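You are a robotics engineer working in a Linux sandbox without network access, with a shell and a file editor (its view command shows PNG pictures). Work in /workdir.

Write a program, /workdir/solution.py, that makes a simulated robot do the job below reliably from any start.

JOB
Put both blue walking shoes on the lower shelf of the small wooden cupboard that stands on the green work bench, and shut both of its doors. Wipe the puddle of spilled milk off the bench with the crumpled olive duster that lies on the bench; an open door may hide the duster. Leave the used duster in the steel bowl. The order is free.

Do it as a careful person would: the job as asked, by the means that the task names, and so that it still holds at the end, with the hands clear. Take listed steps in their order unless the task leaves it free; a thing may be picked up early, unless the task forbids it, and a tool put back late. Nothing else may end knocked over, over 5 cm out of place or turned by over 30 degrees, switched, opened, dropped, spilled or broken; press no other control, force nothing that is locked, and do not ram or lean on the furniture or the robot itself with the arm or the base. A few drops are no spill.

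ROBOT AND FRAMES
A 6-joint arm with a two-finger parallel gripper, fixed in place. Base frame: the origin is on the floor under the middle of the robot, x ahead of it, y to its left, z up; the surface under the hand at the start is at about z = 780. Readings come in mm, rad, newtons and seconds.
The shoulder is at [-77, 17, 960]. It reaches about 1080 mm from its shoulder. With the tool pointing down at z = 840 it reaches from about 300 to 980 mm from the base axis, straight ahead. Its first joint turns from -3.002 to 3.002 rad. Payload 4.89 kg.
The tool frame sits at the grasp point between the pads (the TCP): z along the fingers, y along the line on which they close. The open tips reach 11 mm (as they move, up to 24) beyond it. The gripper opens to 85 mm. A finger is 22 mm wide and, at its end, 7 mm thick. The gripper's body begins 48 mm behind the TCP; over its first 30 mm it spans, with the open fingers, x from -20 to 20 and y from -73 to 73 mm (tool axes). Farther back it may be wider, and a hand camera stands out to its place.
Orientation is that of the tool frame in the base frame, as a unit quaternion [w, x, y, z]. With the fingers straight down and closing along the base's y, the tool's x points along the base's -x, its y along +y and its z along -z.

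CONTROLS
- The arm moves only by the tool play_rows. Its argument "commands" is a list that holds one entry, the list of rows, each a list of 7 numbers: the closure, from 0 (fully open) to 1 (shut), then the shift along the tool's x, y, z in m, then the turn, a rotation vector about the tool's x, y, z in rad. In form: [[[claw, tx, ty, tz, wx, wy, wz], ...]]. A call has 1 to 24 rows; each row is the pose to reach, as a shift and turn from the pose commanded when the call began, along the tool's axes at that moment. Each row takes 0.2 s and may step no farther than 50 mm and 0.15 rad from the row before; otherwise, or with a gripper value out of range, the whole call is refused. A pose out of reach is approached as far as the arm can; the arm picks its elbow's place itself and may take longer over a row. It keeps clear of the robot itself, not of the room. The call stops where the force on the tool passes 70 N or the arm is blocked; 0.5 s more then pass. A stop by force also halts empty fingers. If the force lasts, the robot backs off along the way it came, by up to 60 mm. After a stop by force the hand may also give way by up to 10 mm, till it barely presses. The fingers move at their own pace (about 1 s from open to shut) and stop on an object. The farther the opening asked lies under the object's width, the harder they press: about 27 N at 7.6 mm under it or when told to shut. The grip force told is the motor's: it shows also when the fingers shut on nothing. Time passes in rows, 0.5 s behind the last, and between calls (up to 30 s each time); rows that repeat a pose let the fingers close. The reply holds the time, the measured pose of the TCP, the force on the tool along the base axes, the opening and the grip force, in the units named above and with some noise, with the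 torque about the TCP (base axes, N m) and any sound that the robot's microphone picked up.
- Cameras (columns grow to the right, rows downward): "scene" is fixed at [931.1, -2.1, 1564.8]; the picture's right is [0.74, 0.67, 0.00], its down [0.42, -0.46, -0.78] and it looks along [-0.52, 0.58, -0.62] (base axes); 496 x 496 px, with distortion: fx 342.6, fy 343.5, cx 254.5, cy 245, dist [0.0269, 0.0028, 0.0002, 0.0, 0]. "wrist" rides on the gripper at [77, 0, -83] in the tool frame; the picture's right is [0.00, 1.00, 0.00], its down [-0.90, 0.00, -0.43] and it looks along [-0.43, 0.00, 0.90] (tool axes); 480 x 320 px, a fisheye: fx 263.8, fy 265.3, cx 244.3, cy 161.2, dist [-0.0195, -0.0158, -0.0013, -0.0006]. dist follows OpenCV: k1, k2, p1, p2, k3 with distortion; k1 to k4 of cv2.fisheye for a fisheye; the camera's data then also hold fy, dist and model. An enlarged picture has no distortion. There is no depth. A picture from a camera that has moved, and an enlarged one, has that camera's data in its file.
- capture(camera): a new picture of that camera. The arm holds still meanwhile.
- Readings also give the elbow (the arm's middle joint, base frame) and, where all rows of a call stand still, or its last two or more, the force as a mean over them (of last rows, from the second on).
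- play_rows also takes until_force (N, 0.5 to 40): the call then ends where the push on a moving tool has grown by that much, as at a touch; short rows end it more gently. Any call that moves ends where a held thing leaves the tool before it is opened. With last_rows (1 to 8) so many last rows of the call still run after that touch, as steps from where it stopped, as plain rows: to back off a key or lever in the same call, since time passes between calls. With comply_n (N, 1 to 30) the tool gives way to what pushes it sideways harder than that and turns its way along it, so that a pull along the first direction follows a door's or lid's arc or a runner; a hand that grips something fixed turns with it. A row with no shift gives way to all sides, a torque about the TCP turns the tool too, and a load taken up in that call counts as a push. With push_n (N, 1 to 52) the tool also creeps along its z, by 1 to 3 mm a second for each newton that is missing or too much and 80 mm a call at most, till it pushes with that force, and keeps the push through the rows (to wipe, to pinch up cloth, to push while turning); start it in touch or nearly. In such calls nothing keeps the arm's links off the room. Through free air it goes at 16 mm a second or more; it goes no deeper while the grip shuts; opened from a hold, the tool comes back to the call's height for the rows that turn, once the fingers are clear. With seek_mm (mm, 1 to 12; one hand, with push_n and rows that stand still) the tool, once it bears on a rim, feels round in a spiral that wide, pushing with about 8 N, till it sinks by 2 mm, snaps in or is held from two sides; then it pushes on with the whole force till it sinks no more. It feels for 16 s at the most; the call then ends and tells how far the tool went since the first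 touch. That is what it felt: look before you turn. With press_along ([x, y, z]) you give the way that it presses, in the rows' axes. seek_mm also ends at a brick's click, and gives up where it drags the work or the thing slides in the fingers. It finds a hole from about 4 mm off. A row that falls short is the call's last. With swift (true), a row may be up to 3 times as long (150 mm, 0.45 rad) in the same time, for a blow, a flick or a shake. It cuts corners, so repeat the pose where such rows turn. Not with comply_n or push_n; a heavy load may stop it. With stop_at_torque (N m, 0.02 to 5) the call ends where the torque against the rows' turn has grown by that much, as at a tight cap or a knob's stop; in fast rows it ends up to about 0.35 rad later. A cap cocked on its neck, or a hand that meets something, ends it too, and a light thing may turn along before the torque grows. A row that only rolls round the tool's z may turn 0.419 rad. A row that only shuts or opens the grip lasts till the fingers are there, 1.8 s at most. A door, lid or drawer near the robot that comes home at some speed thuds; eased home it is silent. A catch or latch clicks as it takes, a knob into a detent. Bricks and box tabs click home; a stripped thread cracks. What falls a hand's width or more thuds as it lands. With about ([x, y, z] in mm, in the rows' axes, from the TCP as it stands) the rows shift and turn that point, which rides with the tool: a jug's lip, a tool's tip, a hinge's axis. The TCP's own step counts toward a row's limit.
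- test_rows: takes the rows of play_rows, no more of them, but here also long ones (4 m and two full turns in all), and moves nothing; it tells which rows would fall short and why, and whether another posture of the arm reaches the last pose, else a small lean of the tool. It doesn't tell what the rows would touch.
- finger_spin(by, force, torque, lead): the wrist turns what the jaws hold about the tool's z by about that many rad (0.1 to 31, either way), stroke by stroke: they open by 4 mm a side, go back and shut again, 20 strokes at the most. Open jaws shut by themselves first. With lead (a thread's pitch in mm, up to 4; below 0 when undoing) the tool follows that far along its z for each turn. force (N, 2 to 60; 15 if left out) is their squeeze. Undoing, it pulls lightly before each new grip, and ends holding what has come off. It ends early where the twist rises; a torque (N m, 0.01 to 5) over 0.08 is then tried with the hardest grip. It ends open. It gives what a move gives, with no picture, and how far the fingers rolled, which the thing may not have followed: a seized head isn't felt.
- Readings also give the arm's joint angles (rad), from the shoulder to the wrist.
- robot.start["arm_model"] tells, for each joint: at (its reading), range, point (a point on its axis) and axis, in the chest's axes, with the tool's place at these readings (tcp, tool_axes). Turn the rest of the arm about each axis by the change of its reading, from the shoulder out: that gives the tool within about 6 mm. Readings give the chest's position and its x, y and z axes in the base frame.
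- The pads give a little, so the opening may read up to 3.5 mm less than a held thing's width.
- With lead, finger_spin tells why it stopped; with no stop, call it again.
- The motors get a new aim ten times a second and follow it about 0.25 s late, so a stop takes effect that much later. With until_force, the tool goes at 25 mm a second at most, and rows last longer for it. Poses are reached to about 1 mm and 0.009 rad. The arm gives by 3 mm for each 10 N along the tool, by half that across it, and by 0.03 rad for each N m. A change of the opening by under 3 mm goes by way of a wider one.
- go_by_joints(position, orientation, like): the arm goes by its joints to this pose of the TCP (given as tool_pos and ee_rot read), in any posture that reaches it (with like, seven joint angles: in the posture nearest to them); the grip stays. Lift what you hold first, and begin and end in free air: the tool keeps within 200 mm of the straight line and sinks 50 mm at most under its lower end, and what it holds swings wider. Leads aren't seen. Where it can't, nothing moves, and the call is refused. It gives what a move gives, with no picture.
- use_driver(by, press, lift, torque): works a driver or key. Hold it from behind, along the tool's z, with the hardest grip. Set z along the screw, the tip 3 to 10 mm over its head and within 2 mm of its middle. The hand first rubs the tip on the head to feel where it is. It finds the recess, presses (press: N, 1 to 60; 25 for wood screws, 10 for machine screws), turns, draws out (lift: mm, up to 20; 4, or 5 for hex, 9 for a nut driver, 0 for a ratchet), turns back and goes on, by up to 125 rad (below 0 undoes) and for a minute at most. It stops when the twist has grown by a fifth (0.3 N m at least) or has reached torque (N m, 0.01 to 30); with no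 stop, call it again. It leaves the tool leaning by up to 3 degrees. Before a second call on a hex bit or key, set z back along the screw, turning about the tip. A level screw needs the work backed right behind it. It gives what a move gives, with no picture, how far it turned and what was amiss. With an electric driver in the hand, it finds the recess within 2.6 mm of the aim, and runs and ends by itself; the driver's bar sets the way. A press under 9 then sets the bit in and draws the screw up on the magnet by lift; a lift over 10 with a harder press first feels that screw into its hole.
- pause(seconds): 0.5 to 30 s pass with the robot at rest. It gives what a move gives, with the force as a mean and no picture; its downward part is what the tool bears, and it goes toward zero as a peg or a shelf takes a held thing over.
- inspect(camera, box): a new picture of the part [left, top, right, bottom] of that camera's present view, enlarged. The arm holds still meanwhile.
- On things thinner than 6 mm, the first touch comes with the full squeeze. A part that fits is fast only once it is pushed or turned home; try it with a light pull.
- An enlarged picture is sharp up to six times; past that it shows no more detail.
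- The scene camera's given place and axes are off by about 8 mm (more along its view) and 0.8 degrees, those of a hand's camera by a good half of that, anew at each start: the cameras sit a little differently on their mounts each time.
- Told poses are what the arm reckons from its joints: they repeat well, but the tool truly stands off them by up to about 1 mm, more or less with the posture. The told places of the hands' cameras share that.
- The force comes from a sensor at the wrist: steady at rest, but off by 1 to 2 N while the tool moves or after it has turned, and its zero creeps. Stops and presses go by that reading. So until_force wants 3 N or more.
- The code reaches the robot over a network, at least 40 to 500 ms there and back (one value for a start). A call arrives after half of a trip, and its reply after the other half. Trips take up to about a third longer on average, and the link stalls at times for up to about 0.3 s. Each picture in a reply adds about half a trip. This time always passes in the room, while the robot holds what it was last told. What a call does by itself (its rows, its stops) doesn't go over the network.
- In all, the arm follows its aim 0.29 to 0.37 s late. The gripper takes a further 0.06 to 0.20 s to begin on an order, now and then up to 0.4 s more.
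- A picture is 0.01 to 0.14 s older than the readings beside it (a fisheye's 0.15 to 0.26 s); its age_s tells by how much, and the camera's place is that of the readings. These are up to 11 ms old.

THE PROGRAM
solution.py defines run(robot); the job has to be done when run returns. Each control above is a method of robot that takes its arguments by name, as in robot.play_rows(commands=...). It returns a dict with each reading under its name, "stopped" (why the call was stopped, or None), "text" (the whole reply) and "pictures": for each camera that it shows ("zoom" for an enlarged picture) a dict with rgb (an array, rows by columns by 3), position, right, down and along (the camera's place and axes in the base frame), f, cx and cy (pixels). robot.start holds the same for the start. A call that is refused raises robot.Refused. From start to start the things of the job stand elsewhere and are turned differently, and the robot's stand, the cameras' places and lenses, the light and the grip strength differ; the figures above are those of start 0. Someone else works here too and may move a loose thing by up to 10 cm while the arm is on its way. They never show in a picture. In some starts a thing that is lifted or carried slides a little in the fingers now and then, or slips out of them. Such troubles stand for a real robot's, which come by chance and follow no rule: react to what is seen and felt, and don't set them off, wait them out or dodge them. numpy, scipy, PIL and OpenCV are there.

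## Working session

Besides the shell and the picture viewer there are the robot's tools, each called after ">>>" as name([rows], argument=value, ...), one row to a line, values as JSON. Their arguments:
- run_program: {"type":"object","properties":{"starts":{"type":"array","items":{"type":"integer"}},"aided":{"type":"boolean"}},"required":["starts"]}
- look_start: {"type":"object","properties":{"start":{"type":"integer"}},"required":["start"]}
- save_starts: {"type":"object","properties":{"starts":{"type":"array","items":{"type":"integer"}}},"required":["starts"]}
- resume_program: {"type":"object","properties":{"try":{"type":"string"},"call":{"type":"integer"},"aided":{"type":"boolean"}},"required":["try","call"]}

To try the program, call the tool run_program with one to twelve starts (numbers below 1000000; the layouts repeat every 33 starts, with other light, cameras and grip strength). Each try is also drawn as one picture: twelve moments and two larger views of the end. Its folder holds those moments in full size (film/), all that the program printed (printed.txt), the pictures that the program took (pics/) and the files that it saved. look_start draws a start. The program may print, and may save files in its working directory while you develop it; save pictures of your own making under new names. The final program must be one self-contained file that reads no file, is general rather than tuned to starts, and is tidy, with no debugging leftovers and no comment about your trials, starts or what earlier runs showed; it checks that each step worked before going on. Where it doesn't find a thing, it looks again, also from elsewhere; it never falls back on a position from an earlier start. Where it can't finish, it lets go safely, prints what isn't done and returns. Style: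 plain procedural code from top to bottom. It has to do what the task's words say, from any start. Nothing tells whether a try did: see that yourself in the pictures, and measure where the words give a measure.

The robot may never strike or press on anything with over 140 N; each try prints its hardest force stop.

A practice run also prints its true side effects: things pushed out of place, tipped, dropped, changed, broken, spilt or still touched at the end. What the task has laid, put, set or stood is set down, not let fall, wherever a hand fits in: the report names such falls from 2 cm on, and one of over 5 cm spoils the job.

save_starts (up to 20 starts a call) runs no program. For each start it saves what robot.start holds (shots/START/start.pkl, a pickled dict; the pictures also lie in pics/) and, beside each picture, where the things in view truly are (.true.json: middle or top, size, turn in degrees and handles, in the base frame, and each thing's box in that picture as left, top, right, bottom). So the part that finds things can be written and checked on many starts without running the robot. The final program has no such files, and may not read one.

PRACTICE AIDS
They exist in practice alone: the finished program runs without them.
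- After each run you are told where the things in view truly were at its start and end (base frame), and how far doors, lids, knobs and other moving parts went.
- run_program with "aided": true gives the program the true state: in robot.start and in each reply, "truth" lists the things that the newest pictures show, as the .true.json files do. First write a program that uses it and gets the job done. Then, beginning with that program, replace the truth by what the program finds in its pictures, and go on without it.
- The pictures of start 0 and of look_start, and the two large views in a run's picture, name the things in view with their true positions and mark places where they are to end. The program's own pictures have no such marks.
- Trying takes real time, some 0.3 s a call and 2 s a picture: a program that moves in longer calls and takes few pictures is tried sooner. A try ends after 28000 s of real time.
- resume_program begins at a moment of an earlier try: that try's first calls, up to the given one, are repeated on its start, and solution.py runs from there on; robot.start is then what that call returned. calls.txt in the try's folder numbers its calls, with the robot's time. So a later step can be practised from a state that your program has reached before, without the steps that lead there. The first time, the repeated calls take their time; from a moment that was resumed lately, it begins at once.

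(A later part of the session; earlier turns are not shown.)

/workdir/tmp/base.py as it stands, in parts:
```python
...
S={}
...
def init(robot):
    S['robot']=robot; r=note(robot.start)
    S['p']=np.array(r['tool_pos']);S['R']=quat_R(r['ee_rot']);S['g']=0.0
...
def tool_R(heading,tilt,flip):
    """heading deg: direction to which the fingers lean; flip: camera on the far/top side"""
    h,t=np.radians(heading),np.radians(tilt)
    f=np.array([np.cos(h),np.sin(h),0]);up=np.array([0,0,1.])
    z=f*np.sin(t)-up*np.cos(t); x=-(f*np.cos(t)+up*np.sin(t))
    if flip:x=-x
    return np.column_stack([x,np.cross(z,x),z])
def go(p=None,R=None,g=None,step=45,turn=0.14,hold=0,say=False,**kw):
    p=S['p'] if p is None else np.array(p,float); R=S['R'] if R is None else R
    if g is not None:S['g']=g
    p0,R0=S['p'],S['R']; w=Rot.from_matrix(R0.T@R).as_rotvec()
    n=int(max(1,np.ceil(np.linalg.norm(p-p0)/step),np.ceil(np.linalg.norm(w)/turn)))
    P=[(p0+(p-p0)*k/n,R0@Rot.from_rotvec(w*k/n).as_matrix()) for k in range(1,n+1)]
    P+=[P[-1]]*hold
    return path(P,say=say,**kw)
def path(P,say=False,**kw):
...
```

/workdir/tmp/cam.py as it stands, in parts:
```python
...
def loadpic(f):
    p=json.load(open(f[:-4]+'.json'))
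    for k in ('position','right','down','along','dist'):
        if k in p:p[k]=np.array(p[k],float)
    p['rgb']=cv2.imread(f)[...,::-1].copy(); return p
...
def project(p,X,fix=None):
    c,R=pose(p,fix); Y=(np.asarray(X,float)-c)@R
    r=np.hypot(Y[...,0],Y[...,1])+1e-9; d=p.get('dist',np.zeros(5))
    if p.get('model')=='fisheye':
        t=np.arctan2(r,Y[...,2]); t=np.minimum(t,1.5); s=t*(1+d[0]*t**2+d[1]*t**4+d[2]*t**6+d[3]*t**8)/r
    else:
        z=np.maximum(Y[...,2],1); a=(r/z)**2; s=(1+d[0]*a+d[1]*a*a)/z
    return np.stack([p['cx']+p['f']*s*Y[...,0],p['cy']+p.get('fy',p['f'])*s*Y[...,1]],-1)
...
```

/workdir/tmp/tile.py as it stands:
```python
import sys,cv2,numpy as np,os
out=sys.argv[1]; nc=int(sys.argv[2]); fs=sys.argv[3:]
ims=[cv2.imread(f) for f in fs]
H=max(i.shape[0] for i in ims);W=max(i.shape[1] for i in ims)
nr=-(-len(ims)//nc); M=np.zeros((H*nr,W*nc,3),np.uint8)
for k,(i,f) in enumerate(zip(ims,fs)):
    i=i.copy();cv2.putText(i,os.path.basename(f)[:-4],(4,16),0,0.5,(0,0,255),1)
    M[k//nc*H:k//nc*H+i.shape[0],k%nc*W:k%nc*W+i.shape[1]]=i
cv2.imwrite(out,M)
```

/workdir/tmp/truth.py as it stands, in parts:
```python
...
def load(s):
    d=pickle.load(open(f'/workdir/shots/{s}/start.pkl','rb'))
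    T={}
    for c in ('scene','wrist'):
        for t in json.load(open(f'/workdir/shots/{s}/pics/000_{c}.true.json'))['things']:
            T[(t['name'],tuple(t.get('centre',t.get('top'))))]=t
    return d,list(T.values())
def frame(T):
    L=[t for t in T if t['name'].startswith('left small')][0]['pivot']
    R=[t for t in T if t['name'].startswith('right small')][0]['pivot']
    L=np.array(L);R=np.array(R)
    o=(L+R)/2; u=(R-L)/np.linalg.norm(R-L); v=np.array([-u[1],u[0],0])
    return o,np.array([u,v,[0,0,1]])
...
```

View /workdir/tmp/a.png

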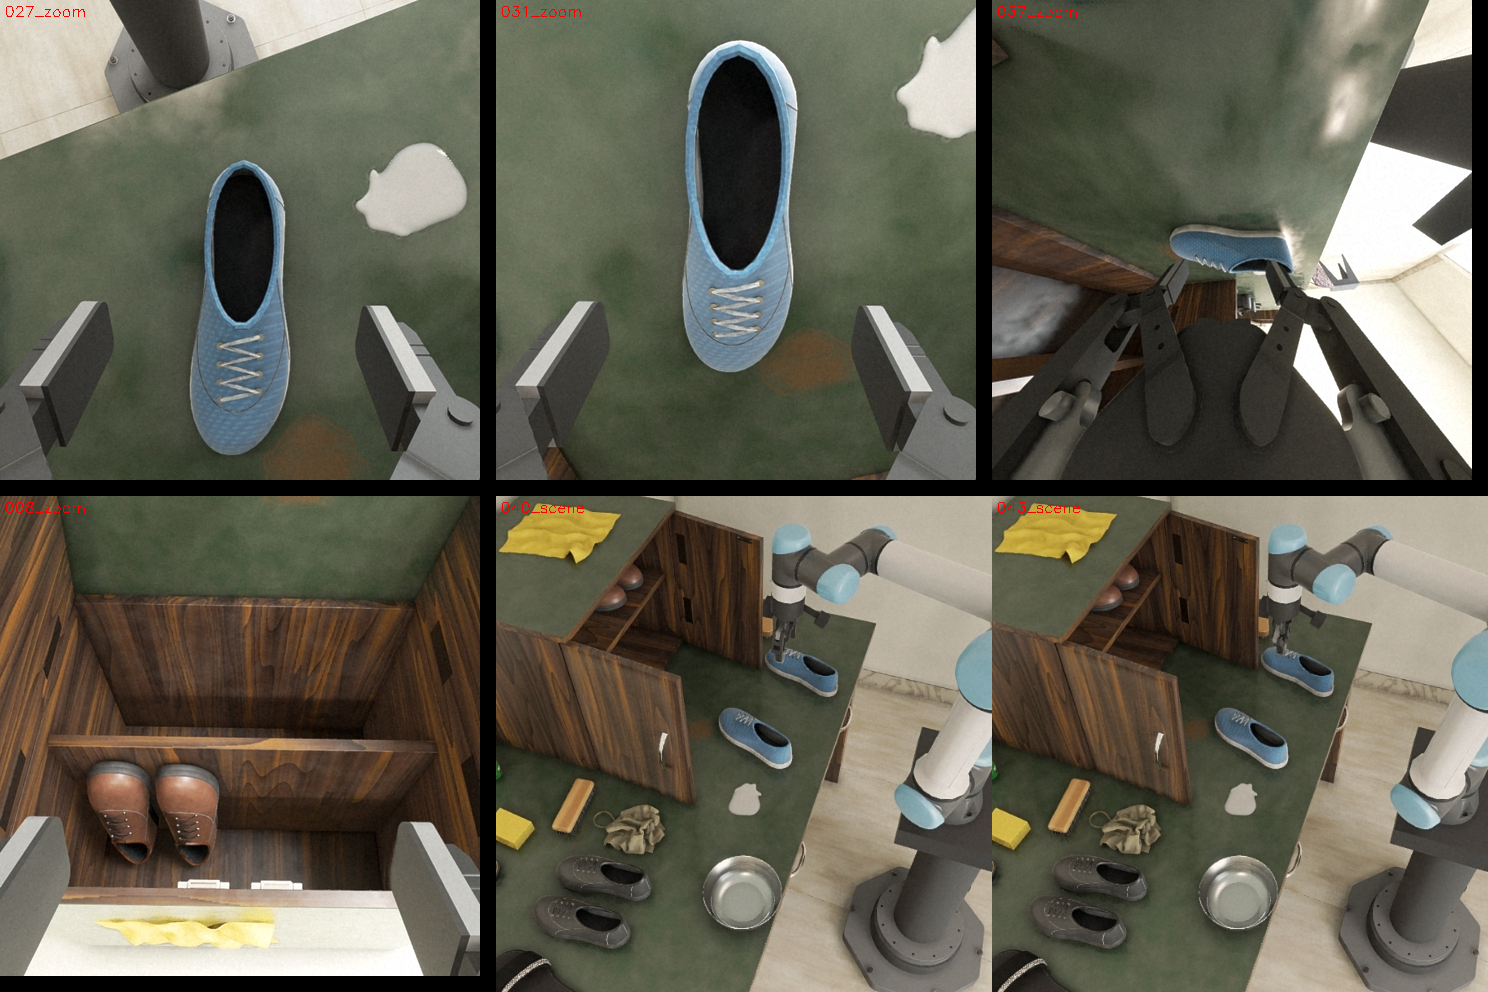

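```bash
cd /workdir; cat > tmp/ov.py <<'E'
import sys; sys.path.insert(0,'tmp')
from cam import *
import truth, itertools
fix=np.load('tmp/fix3.npy')
d,T=truth.load(3); o,A=truth.frame(T); A=A.T
def box(lo,hi,R=np.eye(3),t=np.zeros(3)):
    C=np.array(list(itertools.product(*zip(lo,hi))),float)
    E=[(i,j) for i in range(8) for j in range(i) if bin(i^j).count('1')==1]
    return [np.linspace(R@C[i]+t,R@C[j]+t,20) for i,j in E]
def Rz(a): return Rot.from_euler('z',a,degrees=True).as_matrix()
L=[]
L+=box([-270,10,780],[270,380,798])
L+=box([-252,40,1012],[252,380,1030])
L+=box([-270,10,1222],[270,380,1240])
L+=box([0,-9,784],[268,9,1220],Rz(-95),np.array([-270,0,0]))
L+=box([-268,-9,784],[0,9,1220],Rz(80),np.array([270,0,0]))
L+=box([-1200,-560,779],[620,400,780])
ims=[]
for n in ['003_wrist','010_wrist','013_wrist','008_zoom']:
    p=loadpic(f'runs/004_start3/pics/{n}.png'); k=2
    im=cv2.resize((255*(p['rgb']/255.)**0.6).astype(np.uint8),None,fx=k,fy=k,interpolation=cv2.INTER_CUBIC)
    for l in L:
        uv=(project(p,o+l@A.T,fix)+0.5)*k-0.5
        cv2.polylines(im,[np.int32(uv*16)],False,(0,255,255),1,cv2.LINE_AA,4)
    ims.append(im[:640] if n!='008_zoom' else im[170:810])
cv2.imwrite('tmp/a.png',np.vstack([np.hstack(ims[:2]),np.hstack(ims[2:])])[...,::-1])
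E
python3 tmp/ov.py
```

```text
(no output)
```

View /workdir/tmp/a.png

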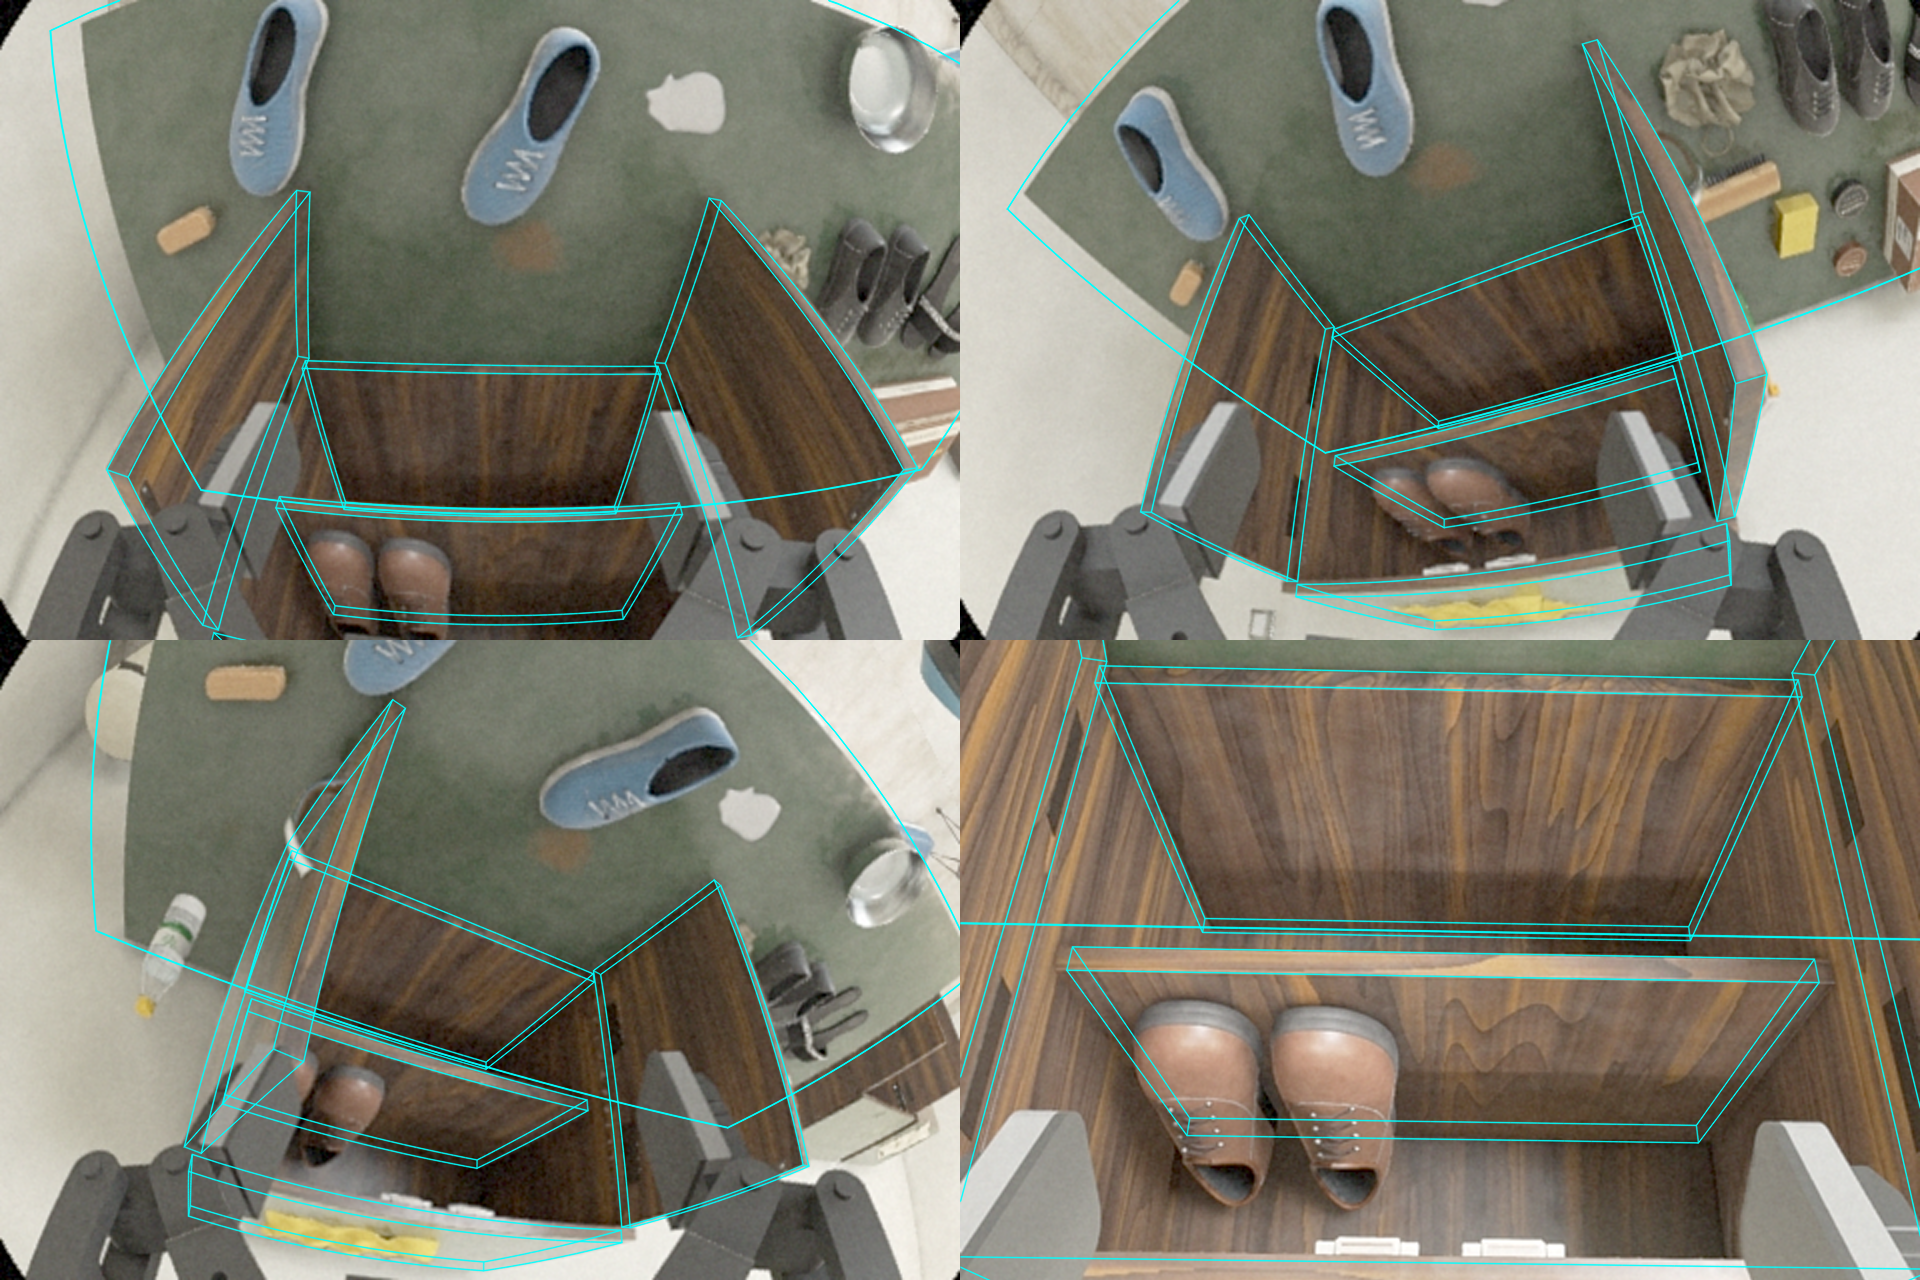

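```bash
cd /workdir; cat > tmp/carve.py <<'E'
import sys; sys.path.insert(0,'tmp')
from cam import *
from scipy import ndimage as ni
fix=np.load('tmp/fix3.npy')
c=np.array([585,-29,780.]); R=Rot.from_euler('z',-22,degrees=True).as_matrix()
g=np.stack(np.meshgrid(np.arange(-135,136,2.),np.arange(-56,57,1.),np.arange(0,91,2.),indexing='ij'),-1)
X=c+g@R.T; keep=np.ones(g.shape[:3],bool); ims=[]
for n in ['027_zoom','031_zoom','024_wrist','034_wrist','036_wrist','042_wrist','013_wrist','026_wrist']:
    p=loadpic(f'runs/004_start3/pics/{n}.png'); I=cv2.GaussianBlur(p['rgb'],(0,0),0.7).astype(float)
    m=(I[...,2]>I[...,1]+2)&(I[...,2]>I[...,0]+10)
    lab,k=ni.label(m); u=project(p,c+R@[70,0,45],fix).astype(int); 
    near=lab[max(u[1]-8,0):u[1]+8,u[0]-8:u[0]+8]; m=ni.binary_fill_holes(lab==np.bincount(near[near>0]).argmax())
    ng=(I[...,1]-I[...,2]<0.13*I[...,1])&(I[...,1]>75)&(I[...,1]-I[...,0]<0.03*I[...,1])
    m=ni.binary_fill_holes(ni.binary_closing(m|(ng&ni.binary_dilation(m,iterations=20 if n=='036_wrist' else 8)),iterations=2))
    if n=='036_wrist': m[200:]=True
    uv=np.round(project(p,X,fix)).astype(int); H,W=m.shape
    keep&=m[uv[...,1].clip(0,H-1),uv[...,0].clip(0,W-1)]
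    im=p['rgb'].copy(); im[m^ni.binary_erosion(m)]=(255,0,0); ims.append(cv2.copyMakeBorder(im,0,480-H,0,0,0))
cv2.imwrite('tmp/a.png',np.vstack([np.hstack(ims[:4]),np.hstack(ims[4:])[:320]])[...,::-1])
for i in range(0,g.shape[0],5):
    s=f'{g[i,0,0,0]:5.0f} top {g[i][keep[i]][:,2].max() if keep[i].any() else 0:3.0f} '
    for k in (3,10,15,20,25,30,35):
        y=g[i,keep[i,:,k],k,1]; s+=f'| {y.min():3.0f} {y.max():3.0f} ' if len(y) else '|         '
    print(s)
E
python3 tmp/carve.py
```

```text
 -135 top   0 |         |         |         |         |         |         |         
 -125 top  34 | -10   9 |  -7   5 |   1   1 |         |         |         |         
 -115 top  90 | -25  27 | -22  25 | -20  23 | -18  22 | -17  19 | -16  17 | -14  14 
 -105 top  90 | -30  32 | -28  30 | -27  29 | -26  28 | -24  26 | -22  24 | -21  20 
  -95 top  90 | -22  35 | -30  33 | -29  32 | -27  31 | -26  30 | -25  28 | -24  22 
  -85 top  90 | -20  38 | -32  36 | -31  35 | -30  33 | -28  31 | -27  28 | -25  23 
  -75 top  90 | -22  36 | -33  35 | -32  33 | -31  33 | -30  31 | -29  30 | -27  23 
  -65 top  90 | -22  36 | -32  34 | -33  33 | -31  32 | -30  31 | -29  29 | -28  26 
  -55 top  90 | -17  36 | -31  34 | -33  33 | -32  32 | -30  31 | -29  29 | -28  24 
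  -45 top  90 | -14  36 | -30  35 | -32  33 | -31  32 | -30  30 | -29  29 | -27  25 
  -35 top  90 | -15  35 | -31  34 | -32  33 | -30  31 | -29  30 | -28  28 | -27  25 
  -25 top  90 | -22  35 | -32  34 | -31  33 | -30  32 | -29  31 | -29  28 | -27  24 
  -15 top  90 | -20  36 | -32  35 | -32  34 | -31  33 | -30  32 | -29  28 | -28  22 
   -5 top  90 | -31  37 | -35  36 | -33  35 | -32  35 | -32  32 | -31  27 | -29  19 
    5 top  90 | -35  37 | -36  38 | -35  38 | -35  36 | -33  29 | -33  21 | -32  13 
   15 top  90 | -37  39 | -38  40 | -37  39 | -36  34 | -34  26 | -34  19 | -33  13 
   25 top  90 | -38  43 | -40  42 | -39  39 | -38  31 | -37  23 | -35  15 | -33   8 
   35 top  90 | -39  45 | -41  43 | -39  39 | -38  32 | -37  23 | -36  15 | -33   7 
   45 top  90 | -37  44 | -41  42 | -41  37 | -39  32 | -38  24 | -35  19 | -33  10 
   55 top  90 | -39  44 | -43  41 | -42  38 | -40  29 | -38  21 | -35  16 | -31   9 
   65 top  86 | -44  44 | -43  40 | -41  38 | -39  30 | -37  24 | -33  16 | -27   7 
   75 top  76 | -42  41 | -42  39 | -41  34 | -38  29 | -34  21 | -29  13 | -21   4 
   85 top  68 | -38  40 | -41  34 | -40  31 | -35  23 | -30  15 | -22   7 |         
   95 top  58 | -32  34 | -40  29 | -36  27 | -32  20 | -23   8 |         |         
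  105 top  48 | -27  29 | -36  24 | -31  18 | -25  10 |         |         |         
  115 top  36 | -27  24 | -27  15 | -20   6 |         |         |         |         
  125 top  16 | -11  14 |         |         |         |         |         |         
  135 top   0 |         |         |         |         |         |         |         
```

View /workdir/tmp/a.png

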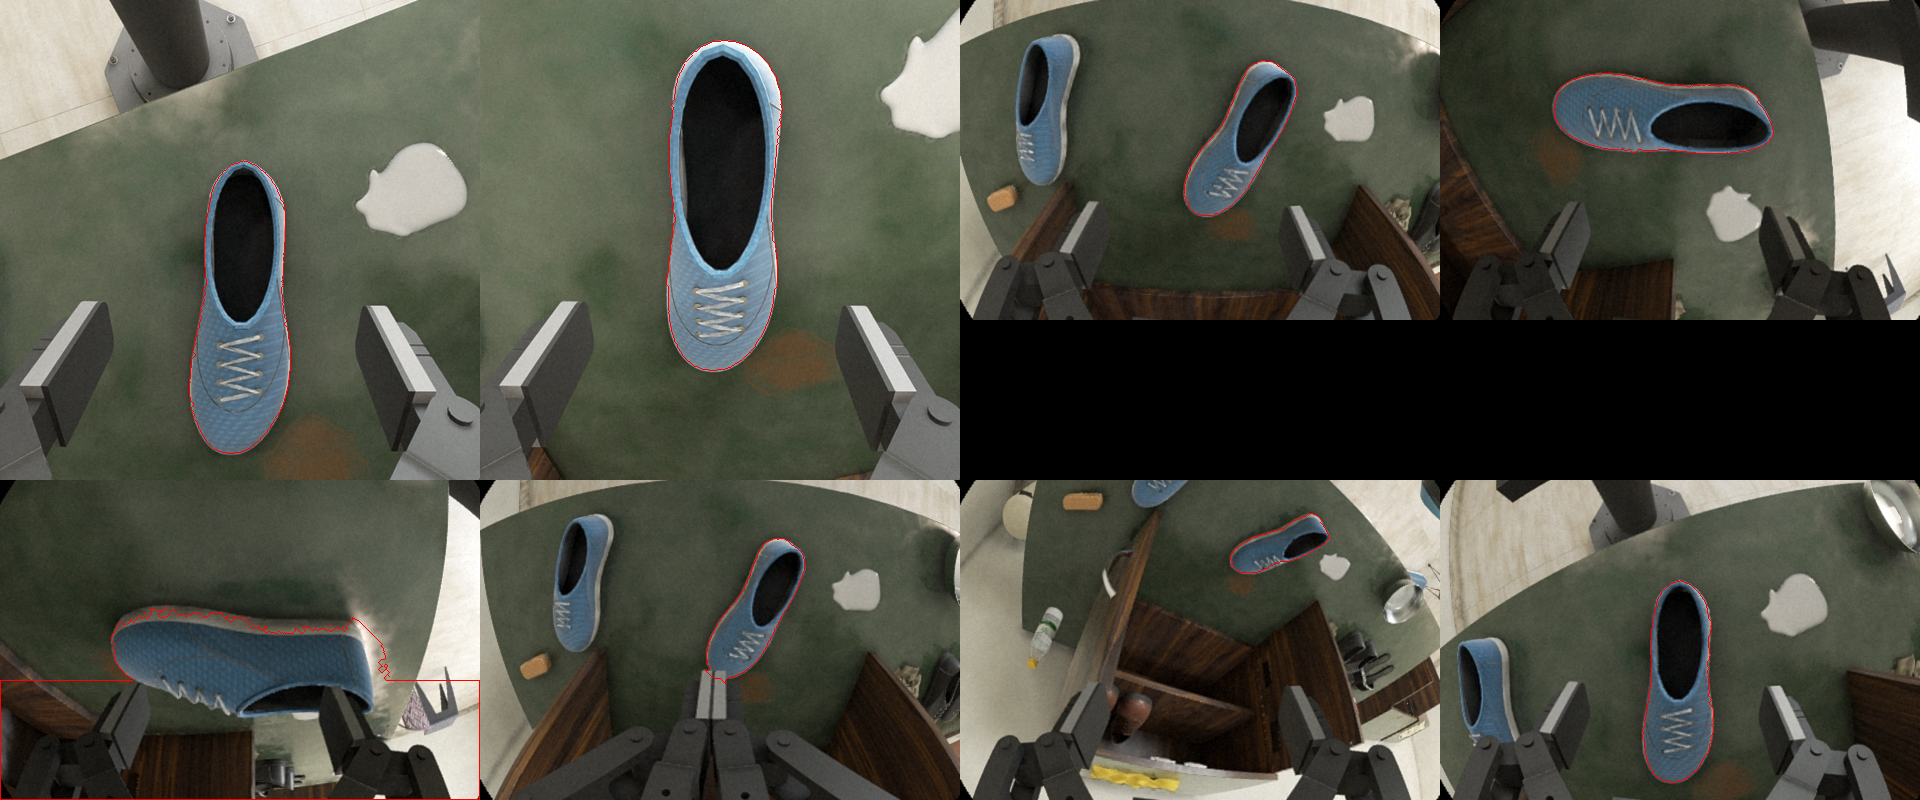

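```bash
cd /workdir; cat >> tmp/base.py <<'E'
def project(p,X):
    R=np.column_stack([p['right'],p['down'],p['along']]);Y=(np.asarray(X,float)-p['position'])@R
    return np.array([p['cx']+p['f']*Y[0]/Y[2],p['cy']+p['f']*Y[1]/Y[2]])
def zoom(X,half=60,show=None):
    u=project(S['robot'].start['pictures']['scene'],X).clip(half,496-half)
    r=S['robot'].inspect(camera='scene',box=[int(u[0]-half),int(u[1]-half),int(u[0]+half),int(u[1]+half)])
    T=r.get('truth') or []
    if T: S['truth']=T
    if show: print('   ',[{k:v for k,v in t.items() if k in('centre','yaw','tilt','foot_top_z','now','top_z','corners','lies_open')} for t in T if show in t['name']])
    return r
def hd(h): return np.array([np.cos(np.radians(h)),np.sin(np.radians(h)),0])
E
cat tmp/base.py > solution.py; cat >> solution.py <<'E'
def run(robot):
    init(robot)
    T=robot.start['truth']
    o,A,yaw=frame(T)
    W=lambda u,v,z:o+A@np.array([u,v,z])
    Z=np.array([0,0,1.])
    go(W(-50,-400,1000),tool_R(yaw+90,0,False))
    go(W(-50,-400,1000),tool_R(yaw+90,40,False)); zoom(S['p']-S['R'][:,2]*70,55)
    go(W(-50,-400,1000),tool_R(yaw+180,0,False)); zoom(S['p']-S['R'][:,2]*70,55)
    for s,t,z in [(-30,0,32),(-70,0,35),(-70,45,40),(-95,45,42)]:
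        sh=min([t for t in S['truth'] if t['name']=='walking shoe'],key=lambda t:np.linalg.norm(np.array(t['centre'])-W(-50,-340,820)))
        c=np.array(sh['centre']);h=sh['yaw']; c[2]=780
        print('---',s,t,z)
        R=tool_R(h,t,False); p=c+hd(h)*s+Z*z
        go(p+Z*90,R,0.0)
        go(p,R,step=25,hold=1)
        print(robot.pause(seconds=0.5)['contact_force'])
        go(g=1.0,hold=2)
        zoom(p,60,'walking')
        go(p+Z*40,step=15)
        r=robot.pause(seconds=2); print(r['contact_force'],r['wrist_torque'])
        zoom(p,60,'walking'); robot.capture(camera='wrist')
        go(p+Z*40+hd(h)*80);go(p+Z*40)
        zoom(p,60,'walking')
        go(p-Z*10,step=10,until_force=5,say=True)
        go(g=0.0,hold=2)
        go(p+Z*90)
        zoom(p,60,'walking')
E
```

```text
(no output)
```

>>> run_program(starts=[3], aided=true)

```text
start 3: the program ran to its end; ended at 118 s after 69 calls; force stops 0; side effects: none; picture: runs/005_start3/film.png
truly, at the start (base frame, mm): walking shoe middle [585.0, -29.0, 819.0], turned -22.0 degrees; small cupboard lower shelf top [1125.0, -80.0, 798.0], turned -90.0 degrees; walking shoe middle [537.0, -319.0, 819.0], turned -22.0 degrees; left small cupboard door middle [794.0, 202.0, 1002.0], turned to 95.0 degrees (shut 0.0, open 112.0); right small cupboard door middle [795.0, -327.0, 1002.0], turned to 80.0 degrees (shut 0.0, open 112.0); olive duster middle [756.0, 334.0, 793.0], its own corners [[818.0, 396.0, 781.0], [699.0, 375.0, 782.0], [699.0, 305.0, 782.0], [820.0, 299.0, 782.0]], 36% lying open; steel water bowl middle [453.0, 424.0, 813.0], turned -79.0 degrees
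truly, at the end (base frame, mm): walking shoe middle [615.0, -110.0, 819.0], turned -26.0 degrees; small cupboard lower shelf top [1125.0, -80.0, 798.0], turned -90.0 degrees; walking shoe middle [537.0, -319.0, 819.0], turned -22.0 degrees; left small cupboard door middle [794.0, 202.0, 1002.0], turned to 95.0 degrees (shut 0.0, open 112.0); right small cupboard door middle [795.0, -327.0, 1002.0], turned to 80.0 degrees (shut 0.0, open 112.0); olive duster middle [756.0, 334.0, 793.0], its own corners [[818.0, 396.0, 781.0], [699.0, 375.0, 782.0], [699.0, 305.0, 782.0], [820.0, 299.0, 782.0]], 36% lying open; steel water bowl middle [453.0, 424.0, 813.0], turned -79.0 degrees; middle bench drawer middle [556.0, 220.0, 662.0], slid to 0.0 (shut 0.0, open 330.0); right bench drawer middle [556.0, -287.0, 662.0], slid to 0.0 (shut 0.0, open 330.0)
truly, parts that move: left small cupboard door turns from 0 (shut) to 112 (open) degrees: 95 at the start, 95 to 95 on the way, 95 at the end; right small cupboard door turns from 0 (shut) to 112 (open) degrees: 80 at the start, 80 to 80 on the way, 80 at the end; middle bench drawer slides from 0 (shut) to 330 (open) mm: 0 at the start, 0 to 0 on the way, 0 at the end; right bench drawer slides from 0 (shut) to 330 (open) mm: 0 at the start, 0 to 0 on the way, 0 at the end
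 pos [487.8, 0.2, 821.8] err [-0.4  0.6 -0.2] [-0.007 -0.005 -0.004] F [-0.3, 0.4, -0.1] T [-0.06, -0.06, -0.02] w 0.0 29.2 q [-0.24  0.62  0.    2.71  4.11  1.7   0.13] None [] 
    [{'centre': [615.0, -110.0, 819.0], 'yaw': -26.0, 'tilt': 0, 'foot_top_z': [780.0, 858.0]}, {'centre': [537.0, -319.0, 819.0], 'yaw': -22.0, 'tilt': 0, 'foot_top_z': [780.0, 858.0]}]
t 101.1 pos [487.6, -0.0, 862.3] err [-0.6  0.4  0.3] [-0.007 -0.007 -0.004] F [-0.2, -0.2, -0.2] T [0.01, -0.05, 0.04] w 0.0 28.7 q [-0.24  0.39  0.    2.72  3.89  1.7   0.13] None [] 
[-0.6, -0.2, -0.2] [0.01, -0.06, 0.05]
    [{'centre': [615.0, -110.0, 819.0], 'yaw': -26.0, 'tilt': 0, 'foot_top_z': [780.0, 858.0]}, {'centre': [537.0, -319.0, 819.0], 'yaw': -22.0, 'tilt': 0, 'foot_top_z': [780.0, 858.0]}]
t 107.3 pos [561.3, -32.9, 862.5] err [ 0.  -0.   0.5] [-0.005 -0.004 -0.004] F [-0.1, 0.6, -0.1] T [-0.07, -0.01, -0.04] w 0.0 28.6 q [-0.29  0.43  0.    2.53  3.74  1.67  0.09] None [] 
t 108.9 pos [488.2, 0.3, 861.5] err [-0.   0.7 -0.5] [-0.007 -0.007 -0.004] F [0.2, -0.1, -0.3] T [0.01, -0.01, 0.02] w 0.0 28.8 q [-0.24  0.39  0.    2.72  3.9   1.7   0.13] None [] 
    [{'centre': [615.0, -110.0, 819.0], 'yaw': -26.0, 'tilt': 0, 'foot_top_z': [780.0, 858.0]}, {'centre': [537.0, -319.0, 819.0], 'yaw': -22.0, 'tilt': 0, 'foot_top_z': [780.0, 858.0]}]
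time_s: 112.6
tool_pos: [487.8, 0.2, 812.1]
ee_rot: [0.378, 0.193, 0.902, -0.083]
contact_force: [0.1, 0.3, 0.1]
wrist_torque: [-0.04, 0.06, -0.03]
width: 0.0
grasp_force: 28.9
joint angles: [-0.241, 0.67, 0.0, 2.7, 4.156, 1.702, 0.126]
elbow: [317.9, -56.0, 1293.1]
joints allow a turn about the tool's z of: [2.793, -3.142]
chest position: [-0.1, 0.0, 960.0]
chest axes: [[1.0, 0.0, 0.0], [0.0, 1.0, 0.0], [0.0, 0.0, 1.0]]
t 112.6 pos [487.8, 0.2, 812.1] err [-0.4  0.6  0.1] [-0.007 -0.007 -0.004] F [0.1, 0.3, 0.1] T [-0.04, 0.06, -0.03] w 0.0 28.9 q [-0.24  0.67  0.    2.7   4.16  1.7   0.13] None [] 
t 115.3 pos [487.8, 0.2, 812.0] err [-0.4  0.6  0. ] [-0.007 -0.005 -0.004] F [-0.1, 0.1, -0.1] T [-0.01, 0.02, -0.01] w 84.8 0.1 q [-0.24  0.67  0.    2.7   4.16  1.7   0.13] None [] 
t 117.1 pos [486.7, 0.6, 911.7] err [-1.5  1.  -0.3] [-0.007 -0.007 -0.004] F [0.0, -0.1, 0.1] T [0.01, 0.03, -0.03] w 84.8 0.1 q [-0.24  0.11  0.    2.7   3.6   1.7   0.13] None [] 
    [{'centre': [615.0, -110.0, 819.0], 'yaw': -26.0, 'tilt': 0, 'foot_top_z': [780.0, 858.0]}, {'centre': [537.0, -319.0, 819.0], 'yaw': -22.0, 'tilt': 0, 'foot_top_z': [780.0, 858.0]}]
```

```bash
cd /workdir; grep -E "^(t |---|\[|    \[)" runs/005_start3/printed.txt | sed -e "s/, {'centre': \[537.*//" -e 's/ q \[.*\] None \[\]//' | cut -c1-170 | head -52; python3 tmp/tile.py tmp/a.png 4 $(ls runs/005_start3/pics/*zoom.png | head -12)
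```

```text
t 1.7 pos [523.8, -29.7, 999.7] err [-0.2  0.3 -0.3] [0. 0. 0.] F [0.1, 0.4, -0.1] T [-0.04, 0.03, 0.02] w 85.2 0.0 
t 3.8 pos [523.9, -29.5, 999.9] err [-0.1  0.5 -0.1] [-0.004  0.002 -0.001] F [1.0, -0.7, -0.4] T [0.08, 0.08, 0.08] w 85.2 0.1 
t 8.2 pos [524.3, -30.0, 999.9] err [ 0.3  0.  -0.1] [ 0.    -0.006 -0.003] F [1.6, -0.5, 1.5] T [0.07, 0.29, -0.01] w 85.2 0.1 
--- -30 0 32
t 12.8 pos [557.8, -17.5, 901.3] err [ 0.6  0.3 -0.7] [ 0.002 -0.002 -0.003] F [-0.9, 0.4, -0.8] T [-0.06, -0.16, 0.03] w 85.2 0.0 
t 15.0 pos [557.8, -17.7, 812.3] err [0.6 0.1 0.3] [ 0.001 -0.004 -0.003] F [-0.5, 0.2, -0.5] T [-0.02, -0.09, -0.01] w 85.2 0.1 
[-0.8, 0.2, -0.3]
t 18.9 pos [557.3, -17.3, 813.2] err [0.1 0.5 1.2] [ 0.001 -0.004 -0.   ] F [-0.2, 0.1, 1.6] T [0.15, -0.26, 0.03] w 68.4 35.2 
    [{'centre': [583.0, -31.0, 819.0], 'yaw': -22.0, 'tilt': 0, 'foot_top_z': [780.0, 858.0]}
t 21.3 pos [557.5, -17.7, 851.8] err [ 0.3  0.1 -0.2] [ 0.001  0.006 -0.003] F [-1.0, 0.4, -2.4] T [0.0, -0.1, 0.01] w 68.4 34.9 
[-0.6, 0.2, -2.6] [0.04, -0.05, 0.02]
    [{'centre': [584.0, -32.0, 857.0], 'yaw': -22.0, 'tilt': 1, 'foot_top_z': [817.0, 897.0]}
t 27.4 pos [631.7, -48.0, 852.0] err [ 0.3 -0.3  0. ] [ 0.004 -0.001 -0.003] F [-1.2, 0.6, -2.3] T [-0.05, -0.1, 0.01] w 68.4 35.1 
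t 28.9 pos [557.8, -17.2, 851.4] err [ 0.6  0.6 -0.6] [ 0.004 -0.003 -0.   ] F [-0.5, 0.3, -2.7] T [0.01, -0.04, 0.02] w 68.4 34.4 
    [{'centre': [584.0, -31.0, 857.0], 'yaw': -22.0, 'tilt': 0, 'foot_top_z': [818.0, 896.0]}
t 32.6 pos [557.8, -17.3, 813.4] err [ 0.6  0.5 11.4] [ 0.004 -0.003 -0.   ] F [0.3, 0.0, -1.2] T [0.0, 0.14, -0.01] w 68.4 35.2 q [-0.31  0.32  0.    2.15  2.48  1.57  0
t 34.9 pos [557.9, -17.2, 813.3] err [ 0.1  0.1 -0.1] [-0.002 -0.002 -0.   ] F [0.2, 0.2, 0.7] T [-0.04, 0.05, 0.0] w 85.2 0.1 
t 36.4 pos [556.9, -17.5, 901.8] err [-0.3  0.3 -0.2] [-0.    -0.002 -0.   ] F [-0.4, 0.2, -0.2] T [-0.02, -0.04, -0.02] w 85.2 0.1 
    [{'centre': [584.0, -31.0, 819.0], 'yaw': -22.0, 'tilt': 0, 'foot_top_z': [780.0, 858.0]}
--- -70 0 35
t 38.5 pos [519.3, -5.3, 905.1] err [ 0.2 -0.5  0.1] [-0.002  0.002 -0.   ] F [0.2, -0.1, 0.0] T [0.02, 0.05, -0.01] w 85.2 0.0 
t 40.7 pos [518.9, -4.9, 814.5] err [-0.2 -0.1 -0.5] [ 0.001  0.004 -0.   ] F [-0.3, 0.2, 0.6] T [-0.03, -0.03, 0.01] w 85.2 0.1 
[-0.3, -0.2, 0.6]
t 45.2 pos [518.7, -4.6, 815.5] err [-0.4  0.2  0.5] [ 0.     0.002 -0.   ] F [-0.5, -0.3, 0.3] T [0.07, -0.02, -0.01] w 64.3 35.1 
    [{'centre': [583.0, -32.0, 819.0], 'yaw': -21.0, 'tilt': 0, 'foot_top_z': [780.0, 858.0]}
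t 47.6 pos [518.7, -4.9, 855.2] err [-0.4 -0.1  0.2] [ 0.001  0.006 -0.   ] F [-0.3, 0.2, -1.8] T [0.03, 0.11, -0.01] w 64.3 35.5 
[-0.1, -0.1, -1.9] [0.08, 0.13, -0.01]
    [{'centre': [583.0, -33.0, 858.0], 'yaw': -21.0, 'tilt': 0, 'foot_top_z': [819.0, 898.0]}
t 53.8 pos [593.2, -34.7, 854.2] err [-0.1  0.  -0.8] [-0.004  0.001 -0.   ] F [-0.5, -0.1, -1.6] T [0.06, 0.1, 0.0] w 64.3 35.3 
t 55.4 pos [518.9, -5.3, 854.6] err [-0.2 -0.5 -0.4] [-0.004  0.001 -0.   ] F [-0.3, -0.3, -1.4] T [0.09, 0.1, -0.01] w 64.3 35.2 
    [{'centre': [584.0, -33.0, 858.0], 'yaw': -21.0, 'tilt': 0, 'foot_top_z': [819.0, 898.0]}
t 59.2 pos [518.5, -4.7, 815.6] err [-0.6  0.1 10.6] [-0.002 -0.002 -0.   ] F [-0.1, 0.0, -1.6] T [0.07, 0.11, 0.01] w 64.3 35.1 q [-0.3   0.25  0.    2.25  2.5   1.57  0
t 61.5 pos [518.6, -4.7, 815.8] err [0.1 0.  0.2] [-0.002  0.002 -0.   ] F [-0.1, 0.3, 0.2] T [-0.04, -0.01, 0.01] w 85.2 0.1 
t 63.0 pos [519.9, -5.0, 904.9] err [ 0.8 -0.2 -0.1] [0. 0. 0.] F [-0.2, 0.6, -0.2] T [-0.07, -0.03, 0.01] w 85.2 0.0 
    [{'centre': [583.0, -33.0, 819.0], 'yaw': -21.0, 'tilt': 0, 'foot_top_z': [780.0, 858.0]}
--- -70 45 40
t 66.1 pos [518.6, -7.9, 910.3] err [1.  0.  0.3] [0.002 0.004 0.001] F [1.6, -0.9, 0.2] T [0.08, 0.17, 0.05] w 85.2 0.1 
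t 68.2 pos [517.7, -7.9, 828.0] err [0.1 0.  8. ] [ 0.018  0.021 -0.004] F [4.5, -0.5, 29.1] T [0.79, 1.29, 0.0] w 85.2 0.0 
[4.4, -0.7, 28.6]
t 72.2 pos [515.5, -8.4, 828.2] err [-2.2 -0.5  0.2] [ 0.002 -0.     0.005] F [5.0, -3.8, 2.0] T [0.47, 0.74, 0.2] w 62.4 35.8 
    [{'centre': [576.0, -39.0, 819.0], 'yaw': -24.0, 'tilt': 0, 'foot_top_z': [780.0, 858.0]}
t 75.2 pos [514.8, -8.8, 858.8] err [-2.8 -0.9 -1.2] [-0.006 -0.008  0.005] F [1.5, -1.3, -1.9] T [0.18, 0.3, 0.1] w 62.4 35.0 
[1.2, -1.4, -2.0] [0.19, 0.23, 0.11]
    [{'centre': [576.0, -39.0, 851.0], 'yaw': -24.0, 'tilt': 1, 'foot_top_z': [810.0, 891.0]}
t 81.2 pos [589.8, -36.8, 859.9] err [-2.5 -0.2 -0.1] [-0.004 -0.008  0.006] F [0.6, -0.7, -2.0] T [0.11, 0.19, 0.07] w 62.4 34.7 
t 82.7 pos [514.9, -9.0, 859.1] err [-2.7 -1.1 -0.9] [-0.006 -0.008  0.005] F [1.5, -1.4, -2.1] T [0.21, 0.26, 0.13] w 62.4 35.5 
    [{'centre': [576.0, -39.0, 851.0], 'yaw': -24.0, 'tilt': 1, 'foot_top_z': [810.0, 891.0]}
t 86.1 pos [515.4, -9.1, 827.9] err [-2.2 -1.2 17.9] [ 0.001 -0.002  0.007] F [2.1, -1.7, -2.5] T [0.07, -0.07, -0.01] w 62.4 34.6 q [-0.3   0.53  0.    2.66  3.95  1.61 
t 88.4 pos [515.2, -8.8, 827.8] err [-0.2  0.3 -0.1] [-0.007 -0.006 -0.003] F [-0.6, -0.1, -0.1] T [-0.01, -0.05, 0.02] w 85.2 0.0 
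t 89.9 pos [516.2, -7.1, 910.6] err [-1.4  0.8  0.6] [-0.005 -0.006 -0.002] F [-0.3, -0.4, 0.0] T [0.01, -0.04, 0.05] w 85.2 0.1 
    [{'centre': [575.0, -39.0, 819.0], 'yaw': -24.0, 'tilt': 0, 'foot_top_z': [780.0, 858.0]}
--- -95 45 42
```

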